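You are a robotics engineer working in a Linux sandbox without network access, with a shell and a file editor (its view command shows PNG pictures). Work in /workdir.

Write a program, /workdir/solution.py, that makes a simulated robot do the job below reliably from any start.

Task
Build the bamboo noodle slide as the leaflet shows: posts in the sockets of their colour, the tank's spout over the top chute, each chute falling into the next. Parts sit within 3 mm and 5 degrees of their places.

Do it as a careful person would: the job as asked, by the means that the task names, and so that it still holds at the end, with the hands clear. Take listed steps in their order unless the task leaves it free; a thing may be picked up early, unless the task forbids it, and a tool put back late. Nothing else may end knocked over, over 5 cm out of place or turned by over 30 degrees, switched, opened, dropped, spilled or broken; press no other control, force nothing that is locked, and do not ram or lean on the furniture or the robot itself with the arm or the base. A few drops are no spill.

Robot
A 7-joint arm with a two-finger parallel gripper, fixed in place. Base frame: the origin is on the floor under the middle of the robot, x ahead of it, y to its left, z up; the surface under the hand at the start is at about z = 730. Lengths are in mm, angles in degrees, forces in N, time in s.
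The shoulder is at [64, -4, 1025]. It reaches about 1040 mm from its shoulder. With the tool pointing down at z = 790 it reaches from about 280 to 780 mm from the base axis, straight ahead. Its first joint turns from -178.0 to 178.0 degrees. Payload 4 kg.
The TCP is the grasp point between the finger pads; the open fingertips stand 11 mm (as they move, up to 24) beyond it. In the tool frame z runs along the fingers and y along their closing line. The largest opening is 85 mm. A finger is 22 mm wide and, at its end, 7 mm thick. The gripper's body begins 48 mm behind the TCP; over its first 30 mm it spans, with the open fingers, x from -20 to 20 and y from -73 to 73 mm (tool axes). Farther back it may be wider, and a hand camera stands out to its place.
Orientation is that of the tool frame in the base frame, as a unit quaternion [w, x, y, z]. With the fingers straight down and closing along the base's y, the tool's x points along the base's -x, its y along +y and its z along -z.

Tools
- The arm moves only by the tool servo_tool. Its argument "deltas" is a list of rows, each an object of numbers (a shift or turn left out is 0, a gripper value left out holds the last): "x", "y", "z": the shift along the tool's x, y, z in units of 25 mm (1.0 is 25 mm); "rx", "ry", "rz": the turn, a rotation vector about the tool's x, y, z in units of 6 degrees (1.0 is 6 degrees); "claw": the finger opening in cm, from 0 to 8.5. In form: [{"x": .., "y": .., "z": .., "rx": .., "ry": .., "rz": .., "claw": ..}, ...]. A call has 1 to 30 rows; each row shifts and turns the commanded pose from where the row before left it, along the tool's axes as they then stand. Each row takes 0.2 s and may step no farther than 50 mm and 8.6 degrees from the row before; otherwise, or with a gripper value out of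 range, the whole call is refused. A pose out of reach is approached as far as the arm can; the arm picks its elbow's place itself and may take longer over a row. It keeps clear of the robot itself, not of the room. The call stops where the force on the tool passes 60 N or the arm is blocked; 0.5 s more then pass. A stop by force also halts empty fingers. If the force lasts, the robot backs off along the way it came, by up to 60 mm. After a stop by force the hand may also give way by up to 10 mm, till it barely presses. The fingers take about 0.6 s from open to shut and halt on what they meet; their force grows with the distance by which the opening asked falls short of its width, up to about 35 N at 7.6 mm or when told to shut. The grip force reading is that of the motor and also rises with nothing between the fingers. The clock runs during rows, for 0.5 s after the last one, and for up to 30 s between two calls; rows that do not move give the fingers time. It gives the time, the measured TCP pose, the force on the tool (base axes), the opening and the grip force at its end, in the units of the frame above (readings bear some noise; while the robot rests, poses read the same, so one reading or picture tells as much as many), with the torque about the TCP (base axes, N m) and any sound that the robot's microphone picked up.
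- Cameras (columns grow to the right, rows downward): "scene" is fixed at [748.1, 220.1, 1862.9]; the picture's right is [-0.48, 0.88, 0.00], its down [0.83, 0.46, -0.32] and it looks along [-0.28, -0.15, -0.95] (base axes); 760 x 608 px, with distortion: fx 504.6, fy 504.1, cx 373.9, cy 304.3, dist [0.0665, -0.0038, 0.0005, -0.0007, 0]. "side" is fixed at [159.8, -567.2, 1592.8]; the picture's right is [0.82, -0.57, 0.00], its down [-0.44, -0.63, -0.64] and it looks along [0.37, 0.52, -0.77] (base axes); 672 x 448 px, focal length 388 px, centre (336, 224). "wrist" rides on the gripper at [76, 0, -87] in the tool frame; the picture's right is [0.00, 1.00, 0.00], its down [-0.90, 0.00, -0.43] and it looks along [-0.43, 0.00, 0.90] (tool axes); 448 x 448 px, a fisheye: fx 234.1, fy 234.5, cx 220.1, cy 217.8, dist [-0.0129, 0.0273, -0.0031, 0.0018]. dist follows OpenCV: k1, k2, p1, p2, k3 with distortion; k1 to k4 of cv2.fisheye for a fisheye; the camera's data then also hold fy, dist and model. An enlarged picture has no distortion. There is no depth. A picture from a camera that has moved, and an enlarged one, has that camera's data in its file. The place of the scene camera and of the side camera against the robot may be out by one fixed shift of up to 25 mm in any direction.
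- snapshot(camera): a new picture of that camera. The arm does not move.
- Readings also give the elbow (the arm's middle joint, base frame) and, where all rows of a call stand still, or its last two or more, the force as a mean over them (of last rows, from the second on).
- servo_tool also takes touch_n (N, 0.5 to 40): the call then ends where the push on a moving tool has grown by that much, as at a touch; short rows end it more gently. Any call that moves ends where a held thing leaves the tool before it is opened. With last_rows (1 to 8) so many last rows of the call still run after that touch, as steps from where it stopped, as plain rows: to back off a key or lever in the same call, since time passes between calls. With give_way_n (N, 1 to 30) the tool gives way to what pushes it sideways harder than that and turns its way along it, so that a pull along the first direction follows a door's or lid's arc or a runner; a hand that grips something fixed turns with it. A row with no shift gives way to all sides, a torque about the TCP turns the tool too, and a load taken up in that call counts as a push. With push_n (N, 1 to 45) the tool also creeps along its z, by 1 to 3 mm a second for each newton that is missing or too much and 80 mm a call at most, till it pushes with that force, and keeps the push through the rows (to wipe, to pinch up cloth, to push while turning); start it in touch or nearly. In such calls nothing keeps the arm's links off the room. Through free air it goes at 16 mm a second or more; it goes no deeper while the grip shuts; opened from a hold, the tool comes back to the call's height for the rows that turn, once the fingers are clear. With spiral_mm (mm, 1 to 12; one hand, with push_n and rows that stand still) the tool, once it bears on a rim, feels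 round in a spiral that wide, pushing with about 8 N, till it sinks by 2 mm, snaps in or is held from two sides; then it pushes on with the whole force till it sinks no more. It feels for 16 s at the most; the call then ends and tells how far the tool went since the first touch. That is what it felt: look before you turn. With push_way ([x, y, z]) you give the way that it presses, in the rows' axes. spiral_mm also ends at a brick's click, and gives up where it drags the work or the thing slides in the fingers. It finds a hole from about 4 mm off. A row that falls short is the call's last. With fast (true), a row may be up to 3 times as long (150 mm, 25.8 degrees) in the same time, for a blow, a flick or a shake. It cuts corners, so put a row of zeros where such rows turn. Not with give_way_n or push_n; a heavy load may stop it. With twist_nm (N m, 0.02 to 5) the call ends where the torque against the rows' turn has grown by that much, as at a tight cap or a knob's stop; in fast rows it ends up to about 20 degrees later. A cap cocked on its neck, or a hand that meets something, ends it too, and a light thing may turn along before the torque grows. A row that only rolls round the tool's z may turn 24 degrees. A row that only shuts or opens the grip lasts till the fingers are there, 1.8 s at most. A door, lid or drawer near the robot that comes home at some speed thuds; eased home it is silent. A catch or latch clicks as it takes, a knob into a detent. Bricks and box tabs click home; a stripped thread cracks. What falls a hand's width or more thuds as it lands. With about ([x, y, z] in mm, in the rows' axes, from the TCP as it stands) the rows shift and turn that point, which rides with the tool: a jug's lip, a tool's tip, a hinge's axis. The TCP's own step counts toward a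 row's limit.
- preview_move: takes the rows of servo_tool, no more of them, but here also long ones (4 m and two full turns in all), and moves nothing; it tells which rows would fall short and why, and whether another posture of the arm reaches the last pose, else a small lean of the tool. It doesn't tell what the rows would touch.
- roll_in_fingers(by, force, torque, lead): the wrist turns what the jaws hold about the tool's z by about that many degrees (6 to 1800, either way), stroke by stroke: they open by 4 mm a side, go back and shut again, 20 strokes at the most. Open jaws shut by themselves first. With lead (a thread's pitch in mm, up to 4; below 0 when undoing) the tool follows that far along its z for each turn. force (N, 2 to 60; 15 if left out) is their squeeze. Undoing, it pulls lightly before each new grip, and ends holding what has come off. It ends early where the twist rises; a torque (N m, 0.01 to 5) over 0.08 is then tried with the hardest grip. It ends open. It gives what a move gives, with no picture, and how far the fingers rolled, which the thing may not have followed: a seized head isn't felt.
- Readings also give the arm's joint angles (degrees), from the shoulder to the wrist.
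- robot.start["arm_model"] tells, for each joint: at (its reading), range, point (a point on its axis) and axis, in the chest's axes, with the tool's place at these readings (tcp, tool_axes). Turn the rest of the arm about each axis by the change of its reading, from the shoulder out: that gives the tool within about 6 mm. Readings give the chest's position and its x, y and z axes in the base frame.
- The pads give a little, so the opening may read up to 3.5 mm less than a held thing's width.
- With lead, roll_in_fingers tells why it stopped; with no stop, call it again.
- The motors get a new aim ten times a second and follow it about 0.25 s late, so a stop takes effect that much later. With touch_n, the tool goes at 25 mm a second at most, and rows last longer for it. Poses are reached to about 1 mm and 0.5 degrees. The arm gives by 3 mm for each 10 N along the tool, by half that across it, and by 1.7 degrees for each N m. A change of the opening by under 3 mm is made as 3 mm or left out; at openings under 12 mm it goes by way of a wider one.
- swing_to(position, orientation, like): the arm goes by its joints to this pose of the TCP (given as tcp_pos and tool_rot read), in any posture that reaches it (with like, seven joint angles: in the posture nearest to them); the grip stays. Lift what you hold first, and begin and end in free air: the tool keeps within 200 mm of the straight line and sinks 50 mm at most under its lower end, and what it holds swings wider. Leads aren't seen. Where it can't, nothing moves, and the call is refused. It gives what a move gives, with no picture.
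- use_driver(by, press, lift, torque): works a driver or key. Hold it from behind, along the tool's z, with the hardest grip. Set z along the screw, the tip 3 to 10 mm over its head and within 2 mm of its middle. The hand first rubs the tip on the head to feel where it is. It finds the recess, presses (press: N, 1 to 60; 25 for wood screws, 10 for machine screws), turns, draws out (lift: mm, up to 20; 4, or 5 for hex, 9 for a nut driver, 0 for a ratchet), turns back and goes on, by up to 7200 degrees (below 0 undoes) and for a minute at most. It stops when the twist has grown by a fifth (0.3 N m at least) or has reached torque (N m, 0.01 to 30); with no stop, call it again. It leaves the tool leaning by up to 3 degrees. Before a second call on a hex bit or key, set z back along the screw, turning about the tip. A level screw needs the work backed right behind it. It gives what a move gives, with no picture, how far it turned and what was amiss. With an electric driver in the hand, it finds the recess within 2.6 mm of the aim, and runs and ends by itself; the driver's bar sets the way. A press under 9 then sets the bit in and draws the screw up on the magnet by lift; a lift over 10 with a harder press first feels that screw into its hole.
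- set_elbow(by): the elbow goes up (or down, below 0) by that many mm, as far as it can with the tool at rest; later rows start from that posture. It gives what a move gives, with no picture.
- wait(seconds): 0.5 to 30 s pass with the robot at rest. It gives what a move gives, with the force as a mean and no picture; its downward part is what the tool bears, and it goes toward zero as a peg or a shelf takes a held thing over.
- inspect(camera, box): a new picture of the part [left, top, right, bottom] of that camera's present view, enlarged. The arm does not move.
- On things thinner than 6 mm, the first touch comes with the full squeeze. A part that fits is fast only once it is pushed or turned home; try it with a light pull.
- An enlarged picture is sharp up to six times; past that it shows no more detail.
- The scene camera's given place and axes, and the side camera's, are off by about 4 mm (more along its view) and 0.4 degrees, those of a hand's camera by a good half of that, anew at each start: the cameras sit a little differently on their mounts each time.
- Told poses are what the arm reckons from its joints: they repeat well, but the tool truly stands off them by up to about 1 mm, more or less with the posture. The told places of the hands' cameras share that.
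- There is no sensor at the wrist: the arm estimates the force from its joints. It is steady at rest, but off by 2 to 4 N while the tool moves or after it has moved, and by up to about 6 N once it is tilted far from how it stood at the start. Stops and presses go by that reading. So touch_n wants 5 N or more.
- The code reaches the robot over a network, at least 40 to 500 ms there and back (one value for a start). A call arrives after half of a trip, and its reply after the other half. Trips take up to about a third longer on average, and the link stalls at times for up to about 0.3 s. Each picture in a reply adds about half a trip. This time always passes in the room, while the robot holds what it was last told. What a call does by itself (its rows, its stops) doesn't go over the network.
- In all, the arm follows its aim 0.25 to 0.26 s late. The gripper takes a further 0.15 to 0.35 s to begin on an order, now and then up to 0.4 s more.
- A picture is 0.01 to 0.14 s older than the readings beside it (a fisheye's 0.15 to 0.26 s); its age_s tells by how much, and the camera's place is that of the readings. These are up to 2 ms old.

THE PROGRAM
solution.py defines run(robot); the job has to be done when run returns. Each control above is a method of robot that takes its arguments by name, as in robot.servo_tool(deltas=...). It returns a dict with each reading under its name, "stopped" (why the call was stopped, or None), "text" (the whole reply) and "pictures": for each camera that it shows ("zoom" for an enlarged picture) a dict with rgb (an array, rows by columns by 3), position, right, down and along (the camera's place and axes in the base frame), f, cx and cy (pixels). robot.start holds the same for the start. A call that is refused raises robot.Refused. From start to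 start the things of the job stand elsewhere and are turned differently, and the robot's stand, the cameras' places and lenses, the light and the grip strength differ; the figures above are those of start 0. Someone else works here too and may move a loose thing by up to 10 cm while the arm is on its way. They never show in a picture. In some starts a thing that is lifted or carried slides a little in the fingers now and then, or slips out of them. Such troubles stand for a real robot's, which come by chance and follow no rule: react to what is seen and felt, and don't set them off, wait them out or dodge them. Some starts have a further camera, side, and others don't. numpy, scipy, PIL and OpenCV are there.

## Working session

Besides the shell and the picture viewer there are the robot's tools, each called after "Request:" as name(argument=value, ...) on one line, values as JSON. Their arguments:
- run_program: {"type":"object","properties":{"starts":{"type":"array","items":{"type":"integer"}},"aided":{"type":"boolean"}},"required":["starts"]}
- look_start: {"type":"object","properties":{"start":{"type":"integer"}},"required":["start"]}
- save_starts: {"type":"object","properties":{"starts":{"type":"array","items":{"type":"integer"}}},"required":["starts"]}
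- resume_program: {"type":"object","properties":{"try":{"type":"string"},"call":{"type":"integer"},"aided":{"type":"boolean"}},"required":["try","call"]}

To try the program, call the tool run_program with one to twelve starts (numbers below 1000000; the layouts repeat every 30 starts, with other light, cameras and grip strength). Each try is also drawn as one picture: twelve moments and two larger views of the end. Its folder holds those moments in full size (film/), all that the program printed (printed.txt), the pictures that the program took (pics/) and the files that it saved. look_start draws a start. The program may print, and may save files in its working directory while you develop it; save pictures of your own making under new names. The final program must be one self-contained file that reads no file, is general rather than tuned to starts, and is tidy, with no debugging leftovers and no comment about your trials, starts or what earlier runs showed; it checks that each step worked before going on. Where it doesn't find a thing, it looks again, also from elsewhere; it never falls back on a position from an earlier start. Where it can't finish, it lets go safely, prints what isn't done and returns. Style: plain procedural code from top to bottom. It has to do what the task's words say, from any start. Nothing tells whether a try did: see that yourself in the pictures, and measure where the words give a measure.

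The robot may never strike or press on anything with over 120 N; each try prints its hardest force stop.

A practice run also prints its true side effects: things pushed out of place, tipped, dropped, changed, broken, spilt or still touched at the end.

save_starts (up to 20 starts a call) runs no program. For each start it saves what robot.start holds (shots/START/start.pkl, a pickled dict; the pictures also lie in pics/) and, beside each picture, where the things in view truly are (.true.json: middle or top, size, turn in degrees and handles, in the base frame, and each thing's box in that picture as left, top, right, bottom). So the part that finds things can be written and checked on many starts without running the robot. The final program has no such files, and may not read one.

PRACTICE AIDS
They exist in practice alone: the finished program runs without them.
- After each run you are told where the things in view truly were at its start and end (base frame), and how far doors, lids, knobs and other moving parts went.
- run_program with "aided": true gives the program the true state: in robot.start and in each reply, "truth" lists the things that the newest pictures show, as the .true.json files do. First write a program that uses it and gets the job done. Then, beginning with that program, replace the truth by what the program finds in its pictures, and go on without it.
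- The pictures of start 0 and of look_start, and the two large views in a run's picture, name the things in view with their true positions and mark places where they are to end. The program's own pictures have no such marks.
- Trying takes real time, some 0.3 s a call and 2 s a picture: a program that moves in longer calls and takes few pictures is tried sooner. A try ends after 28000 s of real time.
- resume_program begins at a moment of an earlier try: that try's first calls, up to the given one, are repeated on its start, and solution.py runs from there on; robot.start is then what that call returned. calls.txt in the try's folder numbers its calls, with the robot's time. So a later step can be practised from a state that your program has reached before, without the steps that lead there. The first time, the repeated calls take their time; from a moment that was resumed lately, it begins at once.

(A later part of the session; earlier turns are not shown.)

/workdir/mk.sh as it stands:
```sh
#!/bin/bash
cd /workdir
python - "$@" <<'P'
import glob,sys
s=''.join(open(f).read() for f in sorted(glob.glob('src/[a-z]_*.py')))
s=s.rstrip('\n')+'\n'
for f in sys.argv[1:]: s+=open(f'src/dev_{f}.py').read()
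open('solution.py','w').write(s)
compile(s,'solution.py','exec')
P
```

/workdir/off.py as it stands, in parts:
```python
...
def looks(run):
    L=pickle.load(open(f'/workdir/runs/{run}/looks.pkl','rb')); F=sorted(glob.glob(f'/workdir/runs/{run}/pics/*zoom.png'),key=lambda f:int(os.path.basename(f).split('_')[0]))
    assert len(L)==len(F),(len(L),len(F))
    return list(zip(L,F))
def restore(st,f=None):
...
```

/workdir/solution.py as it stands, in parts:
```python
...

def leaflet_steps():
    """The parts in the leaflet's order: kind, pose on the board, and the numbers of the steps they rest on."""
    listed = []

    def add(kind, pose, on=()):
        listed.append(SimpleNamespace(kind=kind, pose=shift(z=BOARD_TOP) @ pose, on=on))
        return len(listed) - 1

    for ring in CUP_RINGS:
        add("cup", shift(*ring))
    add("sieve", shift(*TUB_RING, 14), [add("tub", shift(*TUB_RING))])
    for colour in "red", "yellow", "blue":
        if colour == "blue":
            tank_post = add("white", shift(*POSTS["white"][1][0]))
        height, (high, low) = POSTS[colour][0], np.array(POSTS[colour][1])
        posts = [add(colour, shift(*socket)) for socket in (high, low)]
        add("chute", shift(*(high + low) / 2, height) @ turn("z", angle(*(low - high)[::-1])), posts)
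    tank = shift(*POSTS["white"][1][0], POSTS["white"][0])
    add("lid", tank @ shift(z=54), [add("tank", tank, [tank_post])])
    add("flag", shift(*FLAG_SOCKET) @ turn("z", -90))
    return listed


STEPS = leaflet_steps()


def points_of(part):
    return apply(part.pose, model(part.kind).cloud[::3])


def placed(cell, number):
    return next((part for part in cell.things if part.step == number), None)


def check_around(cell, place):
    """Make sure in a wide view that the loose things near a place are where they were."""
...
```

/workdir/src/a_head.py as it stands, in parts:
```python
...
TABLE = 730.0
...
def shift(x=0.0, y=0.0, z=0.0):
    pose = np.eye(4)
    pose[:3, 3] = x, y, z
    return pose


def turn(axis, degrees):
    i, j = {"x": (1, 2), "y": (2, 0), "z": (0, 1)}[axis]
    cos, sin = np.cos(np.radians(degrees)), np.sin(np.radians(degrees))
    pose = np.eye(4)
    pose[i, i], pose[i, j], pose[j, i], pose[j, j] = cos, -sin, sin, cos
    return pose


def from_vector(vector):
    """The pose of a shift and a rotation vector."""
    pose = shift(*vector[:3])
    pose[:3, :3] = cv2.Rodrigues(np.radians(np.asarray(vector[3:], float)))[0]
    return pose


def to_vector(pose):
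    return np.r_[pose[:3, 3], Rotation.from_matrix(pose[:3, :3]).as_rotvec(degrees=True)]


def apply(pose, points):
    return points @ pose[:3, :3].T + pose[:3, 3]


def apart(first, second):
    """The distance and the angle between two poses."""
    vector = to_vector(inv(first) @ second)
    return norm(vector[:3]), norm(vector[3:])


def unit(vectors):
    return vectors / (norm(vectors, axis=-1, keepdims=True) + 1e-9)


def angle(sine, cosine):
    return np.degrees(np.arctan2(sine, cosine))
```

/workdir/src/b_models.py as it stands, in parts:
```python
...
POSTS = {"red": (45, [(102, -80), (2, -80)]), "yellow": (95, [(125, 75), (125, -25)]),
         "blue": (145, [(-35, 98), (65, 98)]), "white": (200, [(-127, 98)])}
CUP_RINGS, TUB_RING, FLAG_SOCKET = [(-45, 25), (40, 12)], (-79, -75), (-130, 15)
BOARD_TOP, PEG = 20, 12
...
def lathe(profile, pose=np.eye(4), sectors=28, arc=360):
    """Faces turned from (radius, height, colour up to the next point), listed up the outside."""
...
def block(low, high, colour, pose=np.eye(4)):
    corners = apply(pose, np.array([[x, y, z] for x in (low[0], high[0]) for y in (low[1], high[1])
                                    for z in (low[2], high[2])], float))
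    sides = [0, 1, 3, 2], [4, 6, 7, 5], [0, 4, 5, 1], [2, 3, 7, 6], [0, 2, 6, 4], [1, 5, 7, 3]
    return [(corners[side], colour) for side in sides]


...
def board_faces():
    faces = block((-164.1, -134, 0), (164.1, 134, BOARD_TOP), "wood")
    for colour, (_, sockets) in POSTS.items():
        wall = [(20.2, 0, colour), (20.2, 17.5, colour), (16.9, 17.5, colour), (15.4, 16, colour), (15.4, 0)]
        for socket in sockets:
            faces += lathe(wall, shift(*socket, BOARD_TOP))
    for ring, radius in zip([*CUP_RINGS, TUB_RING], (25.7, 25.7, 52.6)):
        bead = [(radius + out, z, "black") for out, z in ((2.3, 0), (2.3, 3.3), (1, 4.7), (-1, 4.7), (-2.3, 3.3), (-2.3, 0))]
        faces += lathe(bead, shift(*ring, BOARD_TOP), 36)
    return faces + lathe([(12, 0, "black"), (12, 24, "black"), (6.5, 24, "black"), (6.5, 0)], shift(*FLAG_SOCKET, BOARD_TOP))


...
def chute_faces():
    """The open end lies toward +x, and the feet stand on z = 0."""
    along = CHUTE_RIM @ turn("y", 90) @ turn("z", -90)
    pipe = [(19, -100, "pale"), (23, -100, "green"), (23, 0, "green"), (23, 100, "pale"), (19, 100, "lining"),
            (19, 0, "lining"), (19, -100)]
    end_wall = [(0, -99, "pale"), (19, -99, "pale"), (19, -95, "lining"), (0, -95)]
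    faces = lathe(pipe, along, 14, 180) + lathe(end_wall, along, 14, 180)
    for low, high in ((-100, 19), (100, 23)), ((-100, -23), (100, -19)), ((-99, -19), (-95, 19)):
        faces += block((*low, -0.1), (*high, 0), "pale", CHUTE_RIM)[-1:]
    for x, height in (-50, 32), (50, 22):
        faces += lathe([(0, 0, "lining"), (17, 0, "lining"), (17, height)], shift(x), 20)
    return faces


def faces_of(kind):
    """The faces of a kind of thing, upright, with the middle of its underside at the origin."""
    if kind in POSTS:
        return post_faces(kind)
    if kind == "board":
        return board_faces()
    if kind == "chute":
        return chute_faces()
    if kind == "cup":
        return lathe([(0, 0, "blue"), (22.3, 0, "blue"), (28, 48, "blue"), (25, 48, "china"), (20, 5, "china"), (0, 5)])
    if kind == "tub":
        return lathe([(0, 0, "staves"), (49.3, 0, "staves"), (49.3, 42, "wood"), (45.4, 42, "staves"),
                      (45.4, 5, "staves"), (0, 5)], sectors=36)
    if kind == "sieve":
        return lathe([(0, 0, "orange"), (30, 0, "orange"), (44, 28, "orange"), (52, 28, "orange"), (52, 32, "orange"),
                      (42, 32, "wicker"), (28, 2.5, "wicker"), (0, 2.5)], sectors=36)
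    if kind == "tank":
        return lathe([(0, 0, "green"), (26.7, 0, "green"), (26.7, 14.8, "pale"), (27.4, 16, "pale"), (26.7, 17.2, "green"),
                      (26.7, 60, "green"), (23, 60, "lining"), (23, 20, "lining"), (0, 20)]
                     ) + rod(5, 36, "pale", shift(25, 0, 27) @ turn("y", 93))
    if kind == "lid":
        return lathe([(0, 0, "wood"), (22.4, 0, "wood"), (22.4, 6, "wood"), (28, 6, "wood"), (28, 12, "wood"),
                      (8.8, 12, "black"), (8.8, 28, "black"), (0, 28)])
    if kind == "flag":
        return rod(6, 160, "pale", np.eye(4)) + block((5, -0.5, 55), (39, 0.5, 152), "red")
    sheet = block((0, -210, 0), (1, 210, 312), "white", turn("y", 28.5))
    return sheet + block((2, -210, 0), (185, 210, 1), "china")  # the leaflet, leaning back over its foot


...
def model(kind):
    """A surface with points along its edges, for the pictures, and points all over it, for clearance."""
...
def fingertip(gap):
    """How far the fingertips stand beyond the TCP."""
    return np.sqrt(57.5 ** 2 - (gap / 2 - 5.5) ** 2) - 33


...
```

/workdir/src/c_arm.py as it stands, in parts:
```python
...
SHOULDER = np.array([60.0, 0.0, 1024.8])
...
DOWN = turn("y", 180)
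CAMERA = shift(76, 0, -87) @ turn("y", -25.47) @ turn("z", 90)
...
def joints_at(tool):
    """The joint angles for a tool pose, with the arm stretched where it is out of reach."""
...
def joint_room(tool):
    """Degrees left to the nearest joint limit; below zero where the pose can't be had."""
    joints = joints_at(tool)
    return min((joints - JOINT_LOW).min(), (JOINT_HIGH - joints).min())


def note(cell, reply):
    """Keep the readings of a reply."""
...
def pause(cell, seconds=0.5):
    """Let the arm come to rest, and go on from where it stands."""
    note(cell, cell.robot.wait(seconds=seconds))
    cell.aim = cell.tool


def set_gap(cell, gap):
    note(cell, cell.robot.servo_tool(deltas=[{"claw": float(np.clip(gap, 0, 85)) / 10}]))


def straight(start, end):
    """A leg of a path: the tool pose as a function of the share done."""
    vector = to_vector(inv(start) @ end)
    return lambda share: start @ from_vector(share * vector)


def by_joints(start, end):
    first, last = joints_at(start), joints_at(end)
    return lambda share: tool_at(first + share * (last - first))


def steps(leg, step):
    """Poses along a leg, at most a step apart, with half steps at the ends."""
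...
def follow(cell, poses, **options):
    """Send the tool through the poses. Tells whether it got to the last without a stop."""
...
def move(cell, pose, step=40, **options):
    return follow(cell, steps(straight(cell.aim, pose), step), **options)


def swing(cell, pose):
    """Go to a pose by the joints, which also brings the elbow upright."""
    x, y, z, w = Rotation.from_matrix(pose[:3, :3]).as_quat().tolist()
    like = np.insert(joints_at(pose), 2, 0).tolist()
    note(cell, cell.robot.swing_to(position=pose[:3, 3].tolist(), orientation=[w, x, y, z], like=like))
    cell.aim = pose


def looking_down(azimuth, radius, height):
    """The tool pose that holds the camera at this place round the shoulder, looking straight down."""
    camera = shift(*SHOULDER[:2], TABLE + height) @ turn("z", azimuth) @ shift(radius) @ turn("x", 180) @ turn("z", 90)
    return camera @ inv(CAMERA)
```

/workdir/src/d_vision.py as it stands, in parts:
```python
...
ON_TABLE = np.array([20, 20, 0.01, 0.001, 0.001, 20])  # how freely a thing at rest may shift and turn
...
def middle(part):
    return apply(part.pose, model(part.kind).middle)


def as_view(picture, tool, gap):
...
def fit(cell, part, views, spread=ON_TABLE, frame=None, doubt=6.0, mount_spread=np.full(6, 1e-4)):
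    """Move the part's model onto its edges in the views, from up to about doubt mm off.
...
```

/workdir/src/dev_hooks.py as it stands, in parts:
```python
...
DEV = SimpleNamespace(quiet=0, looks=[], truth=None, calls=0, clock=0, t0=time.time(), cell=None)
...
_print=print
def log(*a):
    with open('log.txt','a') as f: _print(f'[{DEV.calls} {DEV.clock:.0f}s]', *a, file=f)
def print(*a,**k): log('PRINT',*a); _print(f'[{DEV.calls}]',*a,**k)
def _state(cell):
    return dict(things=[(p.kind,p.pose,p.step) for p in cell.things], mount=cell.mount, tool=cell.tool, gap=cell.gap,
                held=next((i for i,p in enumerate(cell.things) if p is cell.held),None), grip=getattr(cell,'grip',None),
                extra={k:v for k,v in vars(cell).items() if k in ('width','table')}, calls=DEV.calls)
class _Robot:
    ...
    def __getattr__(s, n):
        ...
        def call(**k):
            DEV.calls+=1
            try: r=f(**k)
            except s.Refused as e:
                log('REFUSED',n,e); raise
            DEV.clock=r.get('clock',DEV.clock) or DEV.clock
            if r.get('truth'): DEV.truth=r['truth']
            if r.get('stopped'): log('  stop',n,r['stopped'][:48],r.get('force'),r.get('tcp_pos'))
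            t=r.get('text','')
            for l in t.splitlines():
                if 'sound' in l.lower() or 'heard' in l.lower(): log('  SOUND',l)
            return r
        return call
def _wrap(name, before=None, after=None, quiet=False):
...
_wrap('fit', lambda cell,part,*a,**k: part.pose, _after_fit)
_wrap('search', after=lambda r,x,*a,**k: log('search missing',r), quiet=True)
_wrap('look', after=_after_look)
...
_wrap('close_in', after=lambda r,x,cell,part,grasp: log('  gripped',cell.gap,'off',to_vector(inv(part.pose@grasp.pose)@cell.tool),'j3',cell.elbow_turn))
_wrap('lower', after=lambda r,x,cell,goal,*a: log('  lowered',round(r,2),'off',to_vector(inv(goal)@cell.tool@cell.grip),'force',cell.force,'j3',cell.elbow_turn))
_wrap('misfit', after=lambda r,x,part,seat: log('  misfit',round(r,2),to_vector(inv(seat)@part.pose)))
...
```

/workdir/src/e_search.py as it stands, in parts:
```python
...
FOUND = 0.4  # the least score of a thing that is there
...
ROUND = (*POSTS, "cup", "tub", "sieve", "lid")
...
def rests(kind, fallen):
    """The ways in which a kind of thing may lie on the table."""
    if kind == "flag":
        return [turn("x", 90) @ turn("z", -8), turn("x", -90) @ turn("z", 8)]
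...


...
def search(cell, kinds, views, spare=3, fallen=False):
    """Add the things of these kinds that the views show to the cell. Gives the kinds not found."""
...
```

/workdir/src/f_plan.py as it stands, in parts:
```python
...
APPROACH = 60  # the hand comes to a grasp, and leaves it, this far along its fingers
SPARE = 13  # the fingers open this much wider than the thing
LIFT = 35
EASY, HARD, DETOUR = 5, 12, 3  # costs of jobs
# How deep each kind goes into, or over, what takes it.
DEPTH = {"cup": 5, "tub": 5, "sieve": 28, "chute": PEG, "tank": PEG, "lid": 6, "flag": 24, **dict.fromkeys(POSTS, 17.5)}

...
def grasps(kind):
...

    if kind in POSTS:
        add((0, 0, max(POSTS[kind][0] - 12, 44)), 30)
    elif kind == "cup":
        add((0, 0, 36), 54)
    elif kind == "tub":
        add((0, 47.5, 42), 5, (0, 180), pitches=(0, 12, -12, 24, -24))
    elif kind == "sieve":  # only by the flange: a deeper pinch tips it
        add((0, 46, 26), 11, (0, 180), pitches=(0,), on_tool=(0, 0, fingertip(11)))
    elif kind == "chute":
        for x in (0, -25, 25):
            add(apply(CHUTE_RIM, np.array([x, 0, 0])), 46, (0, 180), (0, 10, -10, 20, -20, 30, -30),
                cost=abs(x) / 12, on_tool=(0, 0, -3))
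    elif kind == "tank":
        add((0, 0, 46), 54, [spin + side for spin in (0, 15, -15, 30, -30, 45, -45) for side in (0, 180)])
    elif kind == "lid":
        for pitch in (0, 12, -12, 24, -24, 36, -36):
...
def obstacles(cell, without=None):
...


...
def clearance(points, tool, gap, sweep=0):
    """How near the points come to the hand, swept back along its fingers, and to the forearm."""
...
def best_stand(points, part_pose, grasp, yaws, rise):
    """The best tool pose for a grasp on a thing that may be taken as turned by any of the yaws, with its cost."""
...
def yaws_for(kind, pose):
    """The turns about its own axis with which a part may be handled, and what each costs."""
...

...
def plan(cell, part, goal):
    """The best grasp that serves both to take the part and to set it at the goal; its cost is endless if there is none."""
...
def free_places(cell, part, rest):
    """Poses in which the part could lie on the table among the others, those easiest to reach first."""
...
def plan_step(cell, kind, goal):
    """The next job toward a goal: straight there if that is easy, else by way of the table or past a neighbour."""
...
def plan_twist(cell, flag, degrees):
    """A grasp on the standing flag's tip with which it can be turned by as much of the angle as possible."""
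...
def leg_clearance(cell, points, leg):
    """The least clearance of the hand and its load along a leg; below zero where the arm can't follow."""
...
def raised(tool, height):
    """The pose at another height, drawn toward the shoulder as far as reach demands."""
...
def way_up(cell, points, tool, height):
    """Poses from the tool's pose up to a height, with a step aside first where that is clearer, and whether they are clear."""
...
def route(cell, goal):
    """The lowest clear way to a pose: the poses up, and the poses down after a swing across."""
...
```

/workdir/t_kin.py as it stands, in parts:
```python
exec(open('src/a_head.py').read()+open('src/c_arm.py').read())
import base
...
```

View /workdir/pics/m1.png

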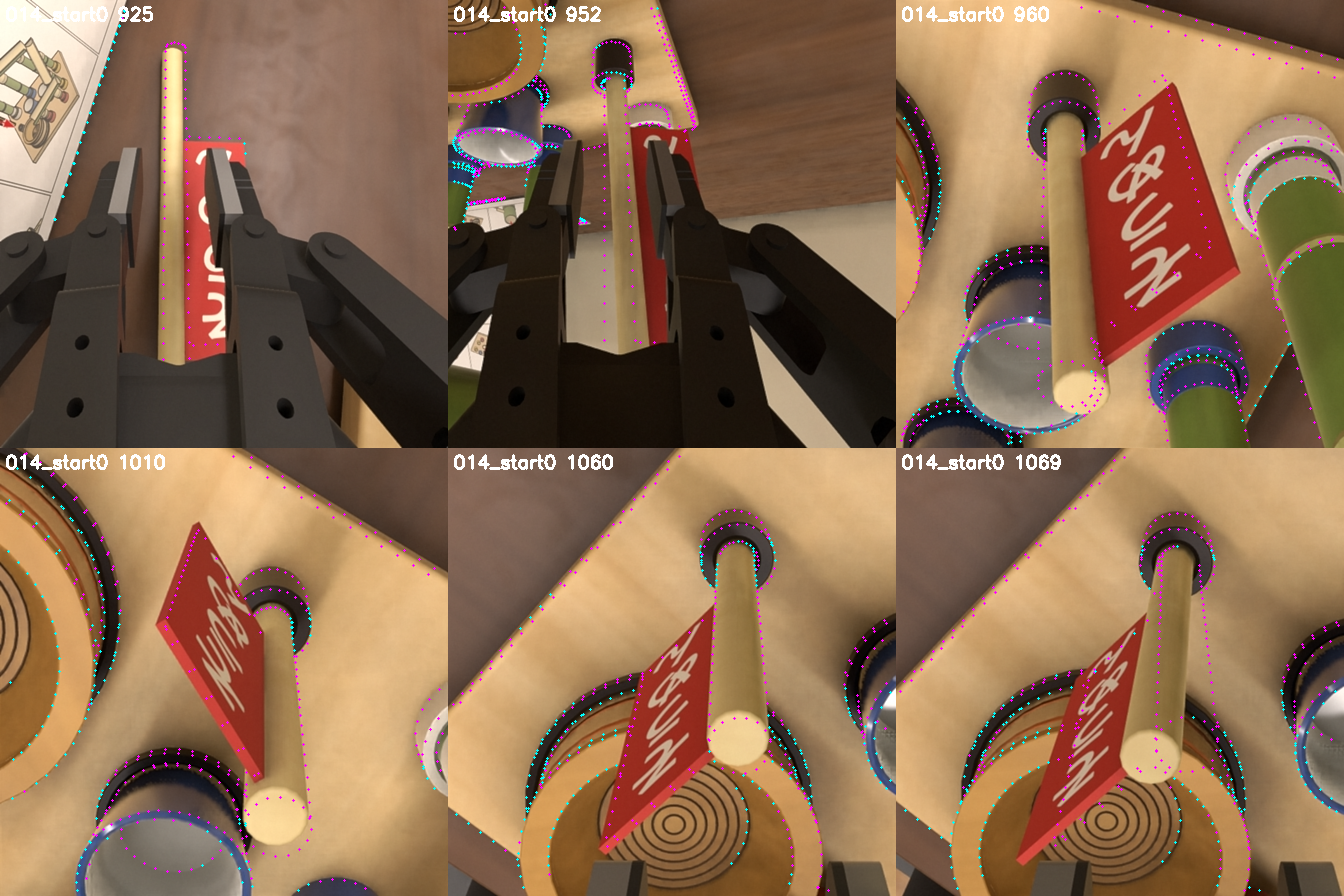

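```bash
cd /workdir; cp -r src /workdir/src_014; python - <<'P'
def sub(f,*pairs):
    s=open(f).read()
    for a,b in pairs:
        assert a in s,(f,a); s=s.replace(a,b)
    open(f,'w').write(s)
sub('src/b_models.py',
 ('wall = [(20.2, 0, colour), (20.2, 17.5, colour), (16.9, 17.5, colour), (15.4, 16, colour), (15.4, 0)]','wall = [(20.4, 0, colour), (20.4, 17.2, colour), (16.9, 17.2, colour), (15.4, 15.7, colour), (15.4, 0)]'),
 ('lathe([(12, 0, "black"), (12, 24, "black"), (6.5, 24, "black"), (6.5, 0)], shift(*FLAG_SOCKET, BOARD_TOP))','lathe([(11.8, 0, "black"), (11.8, 23.5, "black"), (6.7, 23.5, "black"), (6.7, 0)], shift(*FLAG_SOCKET, BOARD_TOP))'),
 ('''    pipe = [(19, -100, "pale"), (23, -100, "green"), (23, 0, "green"), (23, 100, "pale"), (19, 100, "lining"),
            (19, 0, "lining"), (19, -100)]
    end_wall = [(0, -99, "pale"), (19, -99, "pale"), (19, -95, "lining"), (0, -95)]''','''    pipe = [(19.5, -100, "pale"), (23.2, -100, "green"), (23.2, 0, "green"), (23.2, 100, "pale"), (19.5, 100, "lining"),
            (19.5, 0, "lining"), (19.5, -100)]
    end_wall = [(0, -99.5, "pale"), (19.5, -99.5, "pale"), (19.5, -95, "lining"), (0, -95)]'''),
 ('((-100, 19), (100, 23)), ((-100, -23), (100, -19)), ((-99, -19), (-95, 19))','((-100, 19.5), (100, 23.2)), ((-100, -23.2), (100, -19.5)), ((-99.5, -19.5), (-95, 19.5))'),
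 ('[(0, 0, "blue"), (22.3, 0, "blue"), (28, 48, "blue"), (25, 48, "china"), (20, 5, "china"), (0, 5)]','[(0, 0, "blue"), (21.3, 0, "blue"), (27.8, 48, "blue"), (25, 48, "china"), (20, 5, "china"), (0, 5)]'),
 ('(49.3, 0, "staves"), (49.3, 42, "wood"), (45.4, 42, "staves"),\n                      (45.4, 5,','(49.7, 0, "staves"), (49.7, 41.5, "wood"), (45.3, 41.5, "staves"),\n                      (45.3, 5,'),
 ('(26.7, 0, "green"), (26.7, 14.8, "pale"), (27.4, 16, "pale"), (26.7, 17.2, "green"),\n                      (26.7, 60,','(27, 0, "green"), (27, 14.3, "pale"), (27.7, 15.5, "pale"), (27, 16.7, "green"),\n                      (27, 60,'),
 ('(22.4, 6, "wood"), (28, 6, "wood"), (28, 12, "wood"),\n                      (8.8, 12, "black"), (8.8, 28,','(22.4, 7, "wood"), (27.9, 7, "wood"), (27.9, 12, "wood"),\n                      (8.6, 12, "black"), (8.6, 28,'),
 ('block((5, -0.5, 55), (39, 0.5, 152), "red")','block((5, -1, 54), (40.3, 1, 155), "red")'))
sub('src/c_arm.py',
 ('''    """Go to a pose by the joints, which also brings the elbow upright."""''','''    """Go to a pose by the joints, which also brings the elbow upright. Tells whether it got there without a stop."""'''),
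 ('''    note(cell, cell.robot.swing_to(position=pose[:3, 3].tolist(), orientation=[w, x, y, z], like=like))
    cell.aim = pose
''','''    stopped = note(cell, cell.robot.swing_to(position=pose[:3, 3].tolist(), orientation=[w, x, y, z], like=like))["stopped"]
    cell.aim = cell.tool if stopped else pose
    return not stopped
'''))
sub('src/f_plan.py',('"lid": 6, "flag": 24','"lid": 7, "flag": 24'))
s=open('src/d_vision.py').read().rstrip('\n')
s+='''


def fit_from(cell, part, views, starts, spread, frame):
    """Fit from each of several poses. The first is the likeliest, so another has to beat it clearly."""
    best = (-1,)
    for number, part.pose in enumerate(starts):
        for doubt in 8, 2:
            fit(cell, part, views, spread, frame, doubt)
        best = max(best, (part.score - 0.1 * (number > 0), part.pose, part.score, part.edges), key=lambda option: option[0])
        if best[0] > 0.5:
            break
    _, part.pose, part.score, part.edges = best
    return part.score


'''
open('src/d_vision.py','w').write(s)
P
cat > src/g_look.py <<'P'
# ---------------------------------------------------------------- going and looking

SURVEY = [(azimuth, 430) for azimuth in (-60, -32, -2, 30, 62)] + [(azimuth, 690) for azimuth in (48, 25, 3, -19, -41)]
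SURVEY_HEIGHT = 520
THERE = 0.25  # the least score of a thing that hasn't moved


def check_grip(cell):
    if cell.held and cell.gap < cell.grasp.width / 2:
        part, cell.held = cell.held, None
        cell.things = [other for other in cell.things if other is not part]
        raise RuntimeError(f"the {part.kind} has slipped out")


def check_arrival(cell, arrived):
    if not arrived:
        pause(cell, 1)
        check_grip(cell)
        raise RuntimeError("the hand met something")


def go(cell, pose, step=40):
    """Move straight through free air."""
    if max(apart(cell.aim, pose)) > 0.2:
        check_arrival(cell, move(cell, pose, step))


def cross(cell, pose):
    """Go by the joints, in pieces short enough for the arm to swing."""
    leg, pieces = by_joints(cell.aim, pose), 1 + int(abs(joints_at(pose) - joints_at(cell.aim))[:3].max() / 55)
    for share in np.arange(1, pieces + 1) / pieces:
        try:
            check_arrival(cell, swing(cell, leg(share)))
        except cell.robot.Refused:
            check_arrival(cell, follow(cell, steps(by_joints(cell.aim, leg(share)), 40)))


def look(cell, points=None):
    """A view of the hand camera, enlarged about the points or else as wide as it goes."""
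    pause(cell)
    check_grip(cell)
    if cell.held:
        cell.held.pose = cell.tool @ cell.grip
    lens, centre, half = cell.robot.start["pictures"]["wrist"], np.full(2, 224), 160
    if points is not None:
        local = apply(inv(cell.tool @ CAMERA), points)
        pixels = unit(local[:, :2]) * np.arctan2(norm(local[:, :2], axis=1), local[:, 2])[:, None] * lens["f"]
        pixels = np.clip(pixels + [lens["cx"], lens["cy"]], [60, 45], [388, 330])
        half = np.clip(np.ptp(pixels, axis=0).max() / 2 + 15, 45, 140)
        centre = np.clip((pixels.min(0) + pixels.max(0)) / 2, np.array([50, 35]) + half, 398 - half)
    box = np.r_[centre - half, centre + half].round().astype(int).tolist()
    return as_view(cell.robot.inspect(camera="wrist", box=box)["pictures"]["zoom"], cell.tool, cell.gap)


def points_of(part):
    return apply(part.pose, model(part.kind).cloud[::3])


def refit(cell, part, views, doubt=6.0):
    """Fit a thing that rests on the table or on other things."""
    spins = 1e-4 if part.kind in ROUND and part.pose[2, 2] > 0.9 else 1
    if apply(part.pose, model(part.kind).cloud)[:, 2].min() < TABLE + 3:
        return fit(cell, part, views, ON_TABLE * [1, 1, 1, 1, 1, spins], doubt=doubt)
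    starts = [part.pose]
    if part.kind == "flag":  # its cloth may pull it over in the socket
        starts.append(part.pose @ turn("y", 3.5))
    return fit_from(cell, part, views, starts, np.array([2, 2, 1, 2, 2, 3 * spins]), part.pose)


def check_around(cell, place):
    """Make sure in a wide view that the loose things near a place are where they were."""
    view = look(cell)
    for part in cell.things:
        if part.step is None and part is not cell.held and norm((points_of(part) - place)[:, :2], axis=1).min() < 180:
            before = part.pose
            score, part.pose = refit(cell, part, [view]), before
            if score < THERE and part.edges > 30:
                raise RuntimeError(f"the {part.kind} isn't where it was")


def travel(cell, goal, check=True):
    """Go to a pose, up, across and down unless it is near, with a look at what stands there before going down."""
    distance, degrees = apart(cell.aim, goal)
    down = [goal]
    if distance > 130 or degrees > 25 or leg_clearance(cell, obstacles(cell, cell.held), straight(cell.aim, goal)) < 5:
        up, (top, *down) = route(cell, goal)
        for pose in up:
            go(cell, pose)
        cross(cell, top)
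        if check:
            check_around(cell, goal[:3, 3])
    for pose in down:
        go(cell, pose)


def calibrate(cell):
    """Find how the camera sits on its mount, from views of the board with the hand turned round."""
    centre, views = middle(cell.board), []
    azimuth = angle(centre[1], centre[0] - SHOULDER[0])
    for height, rolls in (280, (-120, 0, 120)), (110, (120, 0, -120)):
        for roll in rolls:
            pose = shift(*centre[:2], TABLE + BOARD_TOP + height) @ turn("z", azimuth + 180 + roll) @ DOWN
            leg = by_joints(cell.aim, pose)
            if leg_clearance(cell, obstacles(cell), leg) > 25 and apart(cell.aim, pose)[0] < 250:
                cross(cell, pose)
            elif joint_room(pose) > 0 and clearance(obstacles(cell), pose, cell.gap) > 25:
                travel(cell, pose, False)
            else:
                continue
            views.append(look(cell, apply(cell.board.pose, model("board").cloud)))
    for doubt in 8, 3:
        fit(cell, cell.board, views, doubt=doubt, mount_spread=np.array([3, 3, 3, 0.4, 0.4, 0.4]))


def rise(cell, height):
    for pose in way_up(cell, obstacles(cell), cell.aim, height)[0] if cell.things else [raised(cell.aim, height)]:
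        go(cell, pose)


def survey_views(cell, spots):
    """Views straight down on the table from high above everything."""
    poses = [looking_down(*spot, SURVEY_HEIGHT) for spot in spots]
    rise(cell, max(poses[0][2, 3], cell.aim[2, 3]))
    set_gap(cell, 85)
    views = []
    for pose in poses:
        cross(cell, pose)
        views.append(look(cell, apply(pose @ CAMERA, np.array([[-250, -250, 520], [250, 250, 520]]))))
    return views


def misfit(part, seat):
    """How far a part is from its seat, as a share of what is allowed. Heights are seen less well than places."""
    offset, centre = inv(seat) @ part.pose, model(part.kind).middle * [0, 0, 1]
    tilt = angle(norm(offset[:2, 2]), offset[2, 2]) if part.kind in ROUND else apart(seat, part.pose)[1]
    return max(norm((apply(offset, centre) - centre) / [3, 3, 4]), tilt / 4.5)


def check_built(cell, views):
    """Count parts that are seen to be off their seats, and all that rests on them, as loose again."""
    for number, step in enumerate(STEPS):
        part, seat = placed(cell, number), cell.board.pose @ step.pose
        if not part:
            continue
        part.pose = seat
        yaws = (0,) if part.kind in ROUND else (0, *range(-170, 180, 20))
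        fit_from(cell, part, views, [seat @ turn("z", yaw) for yaw in yaws], np.array([3, 3, 1, 2, 2, 1e-3 if part.kind in ROUND else 10]), seat)
        if part.edges < 80 or part.score > THERE and misfit(part, seat) < 1.5:
            part.pose = seat
            if all(placed(cell, below) for below in step.on):
                continue
        elif part.score < THERE:
            cell.things = [other for other in cell.things if other is not part]
        part.step = None


def find_board(cell, views):
    """Make sure of the board's place; what is built goes with it."""
    if cell.board and refit(cell, cell.board, views) > FOUND:
        return True
    known, cell.things = [part for part in cell.things if part is not cell.board], []
    lost, first = search(cell, ["board"], views, 1), not cell.board
    cell.board = cell.board if lost else cell.things[0]
    cell.things = known + [cell.board] * bool(cell.board)
    if first and not lost:
        search(cell, [step.kind for step in STEPS] + ["leaflet"], views)
        calibrate(cell)
    return not lost


def survey(cell):
    """Look the whole table over: keep what is still where it was, and search for the rest."""
    views, found = [], False
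    for spots in SURVEY, [(azimuth + 11, radius + 50) for azimuth, radius in SURVEY]:
        views += survey_views(cell, spots)
        found = find_board(cell, views)
        if found:
            cell.things = [part for part in cell.things if part is cell.board or part.step is not None or refit(cell, part, views) > FOUND]
            check_built(cell, views)
            missing = ["board", "leaflet"] + [step.kind for step in STEPS]
            for part in cell.things:
                missing.remove(part.kind)
            if not search(cell, search(cell, missing, views), views, 15, True):
                break
    if not found:
        raise RuntimeError("the board isn't to be seen")
    if cell.table is None:  # the table reaches at least as far as the things on it
        cell.table = ConvexHull(obstacles(cell)[:, :2]).equations


P
cat > src/h_task.py <<'P'
# ---------------------------------------------------------------- taking and placing

def sight_held(cell, views):
    """Fit the part in the fingers, where it may have slid along the pads or swung round their closing line."""
    part, by_rim = cell.held, cell.held.kind in ("tub", "sieve")
    slip = to_vector(cell.grip @ cell.grasp.pose) * [1, 0, 1, by_rim, 1, 0]
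    grip = from_vector(slip) @ inv(cell.grasp.pose)
    starts = [shift(z=-slide) @ cell.tool @ turn("y", pitch) @ grip for pitch in (0, -15, 15, -30, 30, -50, 50) for slide in (0, 12)]
    spread = np.array([4, 1, 4, 4, 4, 0.2] if by_rim else [4, 0.15, 4, 0.1, 4, 0.2])
    if fit_from(cell, part, views, starts, spread, cell.tool) < THERE:
        part.pose = starts[0]
    cell.grip = inv(cell.tool) @ part.pose


def close_in(cell, part, grasp):
    """Go to the part, look at it again, go down over it and shut the fingers."""
    set_gap(cell, grasp.width + SPARE)
    travel(cell, part.pose @ grasp.pose @ shift(z=-APPROACH))
    before = part.pose
    if refit(cell, part, [look(cell, points_of(part))], doubt=8) < 0.3 or apart(before, part.pose)[0] > 8:
        raise RuntimeError(f"the {part.kind} isn't where it was")
    tool = part.pose @ grasp.pose
    go(cell, tool @ shift(z=-30), 15)
    pause(cell)
    if not move(cell, tool, 5, touch_n=8):
        go(cell, tool @ shift(z=-APPROACH), 15)
        raise RuntimeError(f"the hand met something at the {part.kind}")
    set_gap(cell, 0)
    cell.held, cell.grasp, cell.grip = part, grasp, inv(cell.tool) @ part.pose
    if abs(cell.gap - grasp.width) > 4:
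        release(cell, part.pose)
        raise RuntimeError(f"the grip on the {part.kind} is wrong")


def release(cell, pose):
    """Open the fingers and draw them back from the part, which is left at the pose."""
    cell.held.pose, cell.held = pose, None
    set_gap(cell, max(cell.gap, cell.grasp.width) + SPARE)
    go(cell, cell.aim @ shift(z=-APPROACH), 15)


def take(cell, job):
    part = job.part
    part.pose = job.take @ inv(job.grasp.pose)
    close_in(cell, part, job.grasp)
    height = apply(part.pose, model(part.kind).cloud)[:, 2].min() - TABLE
    go(cell, shift(z=LIFT + (DEPTH[part.kind] if height > 10 else 0)) @ cell.aim, 12)
    sight_held(cell, [look(cell, apply(cell.tool @ cell.grip, model(part.kind).cloud))])


def sight_seat(cell, step, views):
    """The pose that a step's part is to have, by the board and by the parts that are to carry it."""
    level, seat = cell.board.pose, cell.board.pose @ step.pose
    fit(cell, cell.board, views, np.array([3, 3, 0.5, 0.05, 0.05, 0.3]), shift(*seat[:3, 3]))
    board, cell.board.pose = cell.board.pose, level
    if cell.board.edges < 60:
        board = level
    elif cell.board.score < THERE:
        raise RuntimeError("the board isn't where it was")
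    offsets = []
    for number in step.on:
        support, top = placed(cell, number), np.array([0, 0, model(STEPS[number].kind).high[2]])
        support.pose = board @ STEPS[number].pose
        expected = apply(support.pose, top)
        fit(cell, support, views, np.array([3, 3, 0.5, 0.3, 0.3, 0.001 if support.kind in ROUND else 2]), shift(*expected))
        if support.edges > 40:
            if support.score < THERE:
                raise RuntimeError(f"the {support.kind} isn't in its place")
            offsets.append(apply(support.pose, top) - expected)
    return shift(*np.mean(offsets or [np.zeros(3)], 0)) @ board @ step.pose


def vantage(cell, tool):
    """A clear pose beside this one, from which the camera sees past the held part."""
    points, side = obstacles(cell, cell.held), unit(tool[:3, 1] * [1, 1, 0])
    ahead = np.cross(side, [0, 0, -1])
    poses = [shift(*side * aside + ahead * back) @ tool for back in (-45, 0) for aside in (60, -60, 35, -35, 0)]
    enough = min(15, leg_clearance(cell, points, straight(tool, tool)) - 3)
    return max(poses, key=lambda pose: min(leg_clearance(cell, points, straight(pose, tool)), enough) + min(joint_room(pose), 3))


def lower(cell, goal, depth):
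    """Bring the held part down to the goal by touch. Gives how far above it the part stops."""
    tool = goal @ inv(cell.grip)
    go(cell, shift(z=cell.aim[2, 3] - tool[2, 3]) @ tool, 15)
    go(cell, shift(z=depth + 18) @ tool, 10)
    pause(cell)
    move(cell, shift(z=-3.5) @ tool, 3, touch_n=12)
    if depth and cell.tool[2, 3] - tool[2, 3] > 2.5:  # it has met a rim, so feel round for the way in
        note(cell, cell.robot.servo_tool(deltas=[{}] * 3, push_n=14, spiral_mm=4, push_way=(-cell.tool[2, :3]).tolist()))
    pause(cell)
    check_grip(cell)
    return cell.tool[2, 3] - tool[2, 3]


def stand_for(cell, goal):
    """The cost and the tool's pose with which the part, as it is held now, can be set at the goal."""
    kind, grasp = cell.held.kind, SimpleNamespace(pose=inv(cell.grip), width=cell.grasp.width)
    return best_stand(obstacles(cell, cell.held), goal, grasp, yaws_for(kind, goal), DEPTH[kind] + LIFT)


def put(cell, goal, step=None):
    """Set the held part down at the goal: the seat of a step, or a place on the table. Gives where it should be then."""
    part = cell.held
    depth = DEPTH[part.kind] if step else 0
    for _ in range(4):
        tool, grip = stand_for(cell, goal)[1], cell.grip
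        if tool is None:
            raise RuntimeError(f"the {part.kind} is held too awry")
        seat = tool @ grip
        travel(cell, vantage(cell, shift(z=depth + LIFT) @ tool))
        views = [look(cell, apply(cell.tool @ grip, model(part.kind).cloud))]
        if step:
            views.append(look(cell, apply(goal, model(part.kind).cloud * [1.3, 1.3, 0])))
        sight_held(cell, views)
        if step:
            seat = sight_seat(cell, step, views) @ inv(goal) @ seat
        if max(apart(grip, cell.grip)) < 5:
            if lower(cell, seat, depth) < (max(4, depth / 2) if step else 15):
                release(cell, cell.tool @ cell.grip if step else seat)
                return seat
            go(cell, shift(z=depth + LIFT) @ seat @ inv(cell.grip), 10)
    raise RuntimeError(f"the {part.kind} doesn't go in")


def put_aside(cell):
    """Set the held part down at a free place."""
    pause(cell)
    check_grip(cell)
    part, upward = cell.held, (cell.tool @ cell.grip)[2, :3]
    for rest in sorted(rests(part.kind, True), key=lambda rest: -rest[2, :3] @ upward):
        for pose in free_places(cell, part, rest):
            if stand_for(cell, pose)[0] < HARD:
                put(cell, pose)
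                return
    raise RuntimeError(f"there is no place for the {part.kind}")


def check_seen(cell, part):
    if refit(cell, part, [look(cell, points_of(part))]) < THERE:
        raise RuntimeError(f"the {part.kind} isn't where it was put")


def trim_flag(cell, flag, goal):
    """Turn the flag in its socket by its tip, stroke by stroke, till it stands upright and points the right way.

    Its foot is pushed toward the cloth's side of the socket, where the wall keeps it from leaning over.
    """
    propped = shift(z=160) @ turn("y", -1.3) @ shift(z=-160)
    for strokes in range(8):
        offset = inv(flag.pose) @ goal
        degrees = angle(offset[1, 0], offset[0, 0])
        if abs(degrees) < 2.5 and (misfit(flag, goal) < 0.8 or strokes > 5):
            return
        grasp, stroke = plan_twist(cell, flag, degrees)
        close_in(cell, flag, grasp)
        poses = steps(lambda share: goal @ turn("z", share * stroke - degrees) @ inv(cell.grip), 10)
        poses.append(poses[-1] @ cell.grip @ propped @ inv(cell.grip))
        follow(cell, poses)
        release(cell, goal @ turn("z", stroke - degrees))
        check_seen(cell, flag)
    raise RuntimeError("the flag doesn't stay turned")


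def do_step(cell, number):
    """Do the next job toward a step, and mark its part once that is seen to sit right."""
    step = STEPS[number]
    goal = cell.board.pose @ step.pose
    near = [part for part in cell.things if part.kind == step.kind and part.step is None and apart(part.pose, goal)[0] < 5]
    if near and step.kind == "flag":
        trim_flag(cell, near[0], goal)
        near[0].step = number
    elif near and misfit(near[0], goal) < 0.8:
        near[0].step = number
    else:
        job = plan_step(cell, step.kind, goal)
        take(cell, job)
        seat = put(cell, job.goal, step if job.goal is goal else None)
        check_seen(cell, job.part)
        if job.goal is goal and step.kind != "flag":
            if misfit(job.part, seat) > 1:
                raise RuntimeError(f"the {step.kind} doesn't sit right")
            job.part.step = number


def give_up(cell):
    """Set down what is held, wherever the hand is if need be, and draw the hand clear."""
    try:
        if cell.held:
            move(cell, shift(z=TABLE - cell.aim[2, 3]) @ cell.aim, 5, touch_n=8)
            release(cell, cell.tool @ cell.grip)
        rise(cell, max(cell.aim[2, 3], TABLE + 400))
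    except (RuntimeError, cell.robot.Refused) as trouble:
        print(f"The hand isn't clear: {trouble}.")
    print("Not done:", ", ".join(f"{STEPS[number].kind} (step {number + 1})" for number in open_steps(cell)) or "the last check")


def run(robot):
    cell = SimpleNamespace(robot=robot, things=[], board=None, table=None, mount=np.eye(4), held=None)
    note(cell, robot.start)
    cell.aim = cell.tool
    build(cell, True)


def build(cell, unsure):
    troubles = 0
    for _ in range(80):
        try:
            if cell.held:
                put_aside(cell)
            if unsure or not open_steps(cell):
                survey(cell)
            if not open_steps(cell):
                print("The noodle slide is built.")
                return
            unsure = False
            do_step(cell, open_steps(cell)[0])
        except (RuntimeError, cell.robot.Refused) as trouble:
            print(f"Looking again, since {trouble}.")
            unsure, troubles = True, troubles + 1
            if troubles == 12:
                break
    give_up(cell)
P
python - <<'P'
s=open('src/b_models.py').read()
add='''def leaflet_steps():
    """The parts in the leaflet's order: kind, pose on the board, and the numbers of the steps they rest on."""
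    listed = []

    def add(kind, pose, on=()):
        listed.append(SimpleNamespace(kind=kind, pose=shift(z=BOARD_TOP) @ pose, on=on))
        return len(listed) - 1

    for ring in CUP_RINGS:
        add("cup", shift(*ring))
    add("sieve", shift(*TUB_RING, 14), [add("tub", shift(*TUB_RING))])
    for colour in "red", "yellow", "blue":
        if colour == "blue":
            tank_post = add("white", shift(*POSTS["white"][1][0]))
        height, (high, low) = POSTS[colour][0], np.array(POSTS[colour][1])
        posts = [add(colour, shift(*socket)) for socket in (high, low)]
        add("chute", shift(*(high + low) / 2, height) @ turn("z", angle(*(low - high)[::-1])), posts)
    tank = shift(*POSTS["white"][1][0], POSTS["white"][0])
    add("lid", tank @ shift(z=53), [add("tank", tank, [tank_post])])
    add("flag", shift(*FLAG_SOCKET) @ turn("z", -90))
    return listed


STEPS = leaflet_steps()


def placed(cell, number):
    return next((part for part in cell.things if part.step == number), None)


def open_steps(cell):
    return [number for number in range(len(STEPS)) if not placed(cell, number)]


'''
open('src/b_models.py','w').write(s+'# ---------------------------------------------------------------- the leaflet\n\n'+add)
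s=open('src/dev_hooks.py').read()
s=s.replace("if k in ('width','table')}","if k in ('grasp','table')}")
s=s.replace("""            t=r.get('text','')
""","""            t=r.get('text','')
            with open('trace.txt','a') as f: _print(DEV.calls,n,r.get('tcp_pos'),r.get('force'),r.get('finger_gap'),r.get('grip_force'),r.get('joint angles'),k.get('box',''),file=f)
            if 'spiral_mm' in k: log('  SPIRAL',' | '.join(t.splitlines()[:2])[:330],r.get('force'),r.get('tcp_pos'))
""")
s=s.replace("_wrap('search',","""def _after_from(r, x, cell, part, views, starts, *a):
    if DEV.quiet: return
    c=shift(*apply(starts[0],model(part.kind).middle))
    log(f'   fits {part.kind} {r:.2f} n{part.edges} d',to_vector(inv(c)@part.pose@inv(starts[0])@c),'at',part.pose[:3,3])
_wrap('fit_from', after=_after_from, quiet=True)
_wrap('sight_held', after=lambda r,x,cell,v: log('  slip',to_vector(cell.grip@cell.grasp.pose),cell.gap))
_wrap('search',""")
s=s.replace("log('  lowered',round(r,2),'off',to_vector(inv(goal)@cell.tool@cell.grip)","log('  lowered',round(r,2),'off',to_vector(inv(goal@inv(cell.grip))@cell.tool)")
open('src/dev_hooks.py','w').write(s)
P
./mk.sh hooks; python - <<'P'
from off import *
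import off
# check_built on recorded surveys of the finished structure, and calibration with the new board outline
L=looks('014_start0')
for lo,hi in ((860,891),(1072,1103)):
    V=[restore(st,f) for st,f in L if lo<=st['calls']<=hi]; cell=V[-1][0]; views=[v for c,v in V]; print(len(views))
    ps={n:placed(cell,n) for n in range(17)}; t=time.time(); f0=off.misfit; M={}
    off.misfit=lambda p,s: M.setdefault(id(p),f0(p,s))
    check_built(cell,views); off.misfit=f0
    print(round(time.time()-t,1),[(p.kind,p.step,round(float(p.score),2),p.edges,round(float(M.get(id(p),-1)),2)) for p in ps.values() if p])
for run in ['014_start0','014_start2','014_start3','014_start7']:
    V=[restore(st,f) for st,f in looks(run)[10:16]]; cell=V[-1][0]
    for d in 8,3: fit(cell,cell.board,[v for c,v in V],doubt=d,mount_spread=np.array([3,3,3,.4,.4,.4]))
    print(run,to_vector(cell.mount),cell.board.score,cell.board.pose[:3,3],'old',to_vector(looks(run)[17][0]['mount']))
P
```

```text
10
3.8 [('cup', 0, 0.58, 255, 0.42), ('cup', 1, 0.57, 199, 0.55), ('tub', 2, 0.66, 20, -1.0), ('sieve', 3, 0.55, 334, 0.62), ('red', 4, 0.29, 19, -1.0), ('red', 5, 0.16, 25, -1.0), ('chute', 6, 0.84, 521, 0.22), ('yellow', 7, 0.38, 152, 0.22), ('yellow', 8, 0.19, 64, -1.0), ('chute', 9, 0.82, 471, 0.26), ('white', 10, 0.61, 295, 0.23), ('blue', 11, 0.56, 217, 0.42), ('blue', 12, 0.56, 213, 0.28), ('chute', 13, 0.82, 354, 0.27), ('tank', 14, 0.6, 129, 0.31)]
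10
6.3 [('cup', 0, 0.58, 254, 0.44), ('cup', 1, 0.57, 203, 0.55), ('tub', 2, 0.7, 25, -1.0), ('sieve', 3, 0.55, 337, 0.69), ('red', 4, 0.27, 19, -1.0), ('red', 5, 0.15, 23, -1.0), ('chute', 6, 0.85, 555, 0.29), ('yellow', 7, 0.38, 151, 0.21), ('yellow', 8, 0.21, 64, -1.0), ('chute', 9, 0.8, 474, 0.32), ('white', 10, 0.61, 296, 0.18), ('blue', 11, 0.53, 213, 0.25), ('blue', 12, 0.57, 213, 0.28), ('chute', 13, 0.81, 352, 0.2), ('tank', None, 0.6, 105, 9.84), ('lid', None, 0.68, 127, 0.33)]
014_start0 [-1.85 -3.82  1.29 -0.03 -0.05 -0.07] 0.7446019414959948 [432.08  53.36 730.  ] old [-1.88 -3.55  1.03  0.01 -0.04 -0.08]
014_start2 [ 1.19  0.81 -4.31  0.06  0.01  0.09] 0.7689756112326828 [468.21 131.12 730.  ] old [ 1.14  0.99 -4.5   0.1   0.03  0.07]
014_start3 [ 1.55  0.2  -0.83 -0.28  0.    0.02] 0.7705920579273932 [468.35 180.41 730.  ] old [ 1.48  0.28 -1.17 -0.27  0.03 -0.  ]
014_start7 [-1.06 -1.1  -2.15  0.02 -0.14 -0.06] 0.7609298708894758 [526.04  25.15 730.  ] old [-1.01 -0.98 -2.43  0.04 -0.15 -0.07]
```

```bash
cd /workdir; python - <<'P'
def sub(f,*pairs):
    s=open(f).read()
    for a,b in pairs:
        assert a in s,(f,a); s=s.replace(a,b)
    open(f,'w').write(s)
open('sub.py','w').write('''def sub(f,*pairs):
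    s=open('/workdir/src/'+f).read()
    for a,b in pairs:
        assert s.count(a)==1,(f,a,s.count(a)); s=s.replace(a,b)
    open('/workdir/src/'+f,'w').write(s)
''')
sub('src/g_look.py',
('''        search(cell, [step.kind for step in STEPS] + ["leaflet"], views)
''',''),
('''        if not part:
            continue
        part.pose = seat
''','''        if not part:
            continue
        part.pose = seat
        if part.kind in ROUND and any(number in STEPS[other.step].on for other in cell.things if other.step):
            continue  # what it carries tells more about it
'''))
sub('src/f_plan.py',('add((0, 46, 26), 11,','add((0, 46.3, 28.3), 11.5,'))
P
cat > src/dev_exp.py <<'P'

def build(cell, unsure, _build=build):
    first = np.array(cell.robot.start['tcp_pos'])
    if norm(first - [379.8, 321.1, 1019.3]) < 1:
        _seat = sight_seat
        rng = np.random.default_rng(0)
        def offset_seat(cell, step, views):
            a = rng.uniform(0, 6.28); log('OFFSET', 2.5 * np.cos(a), 2.5 * np.sin(a))
            return shift(2.5 * np.cos(a), 2.5 * np.sin(a)) @ _seat(cell, step, views)
        globals()['sight_seat'] = offset_seat
        globals()['misfit'] = lambda part, seat, f=misfit: f(part, min((cell.board.pose @ s.pose for s in STEPS if s.kind == part.kind), key=lambda p: apart(p, seat)[0]))
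        return _build(cell, unsure)
    survey(cell)
    _grasps = grasps
    for name, y, z, roll, deep in [('A', 46.3, 28.5, 0, 0), ('B', 46.1, 27.3, 0, 0), ('C', 46.3, 30.2, 22, 7), ('D', 46.2, 30, 12, 5), ('E', 46.3, 29.3, 0, 0)]:
        gs = [SimpleNamespace(cost=0, width=12, pose=shift(0, y, z) @ turn('x', -roll) @ turn('z', spin) @ DOWN @ inv(shift(z=fingertip(12) - deep))) for spin in (0, 180)]
        globals()['grasps'] = lambda kind: gs if kind == 'sieve' else _grasps(kind)
        log('OPTION', name)
        try:
            sieve = next(p for p in cell.things if p.kind == 'sieve')
            take(cell, plan(cell, sieve, sieve.pose))
            home = cell.aim
            for k in range(3):
                follow(cell, [shift(*d) @ home for d in [(0, 0, 20), (0, 25, 30), (0, 0, 0), (25, 0, 25), (0, 0, 0), (0, -25, 25), (0, 0, 0)]])
                pause(cell, 7)
                sight_held(cell, [look(cell, apply(cell.tool @ cell.grip, model('sieve').cloud))])
            seat = shift(*sieve.pose[:2, 3], TABLE) @ turn('z', angle(sieve.pose[1, 0], sieve.pose[0, 0]))
            lower(cell, seat, 0); release(cell, seat); check_seen(cell, sieve)
        except RuntimeError as e:
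            print(name, e); cell.held = None; survey(cell)
P
./mk.sh hooks exp
```

```text
(no output)
```

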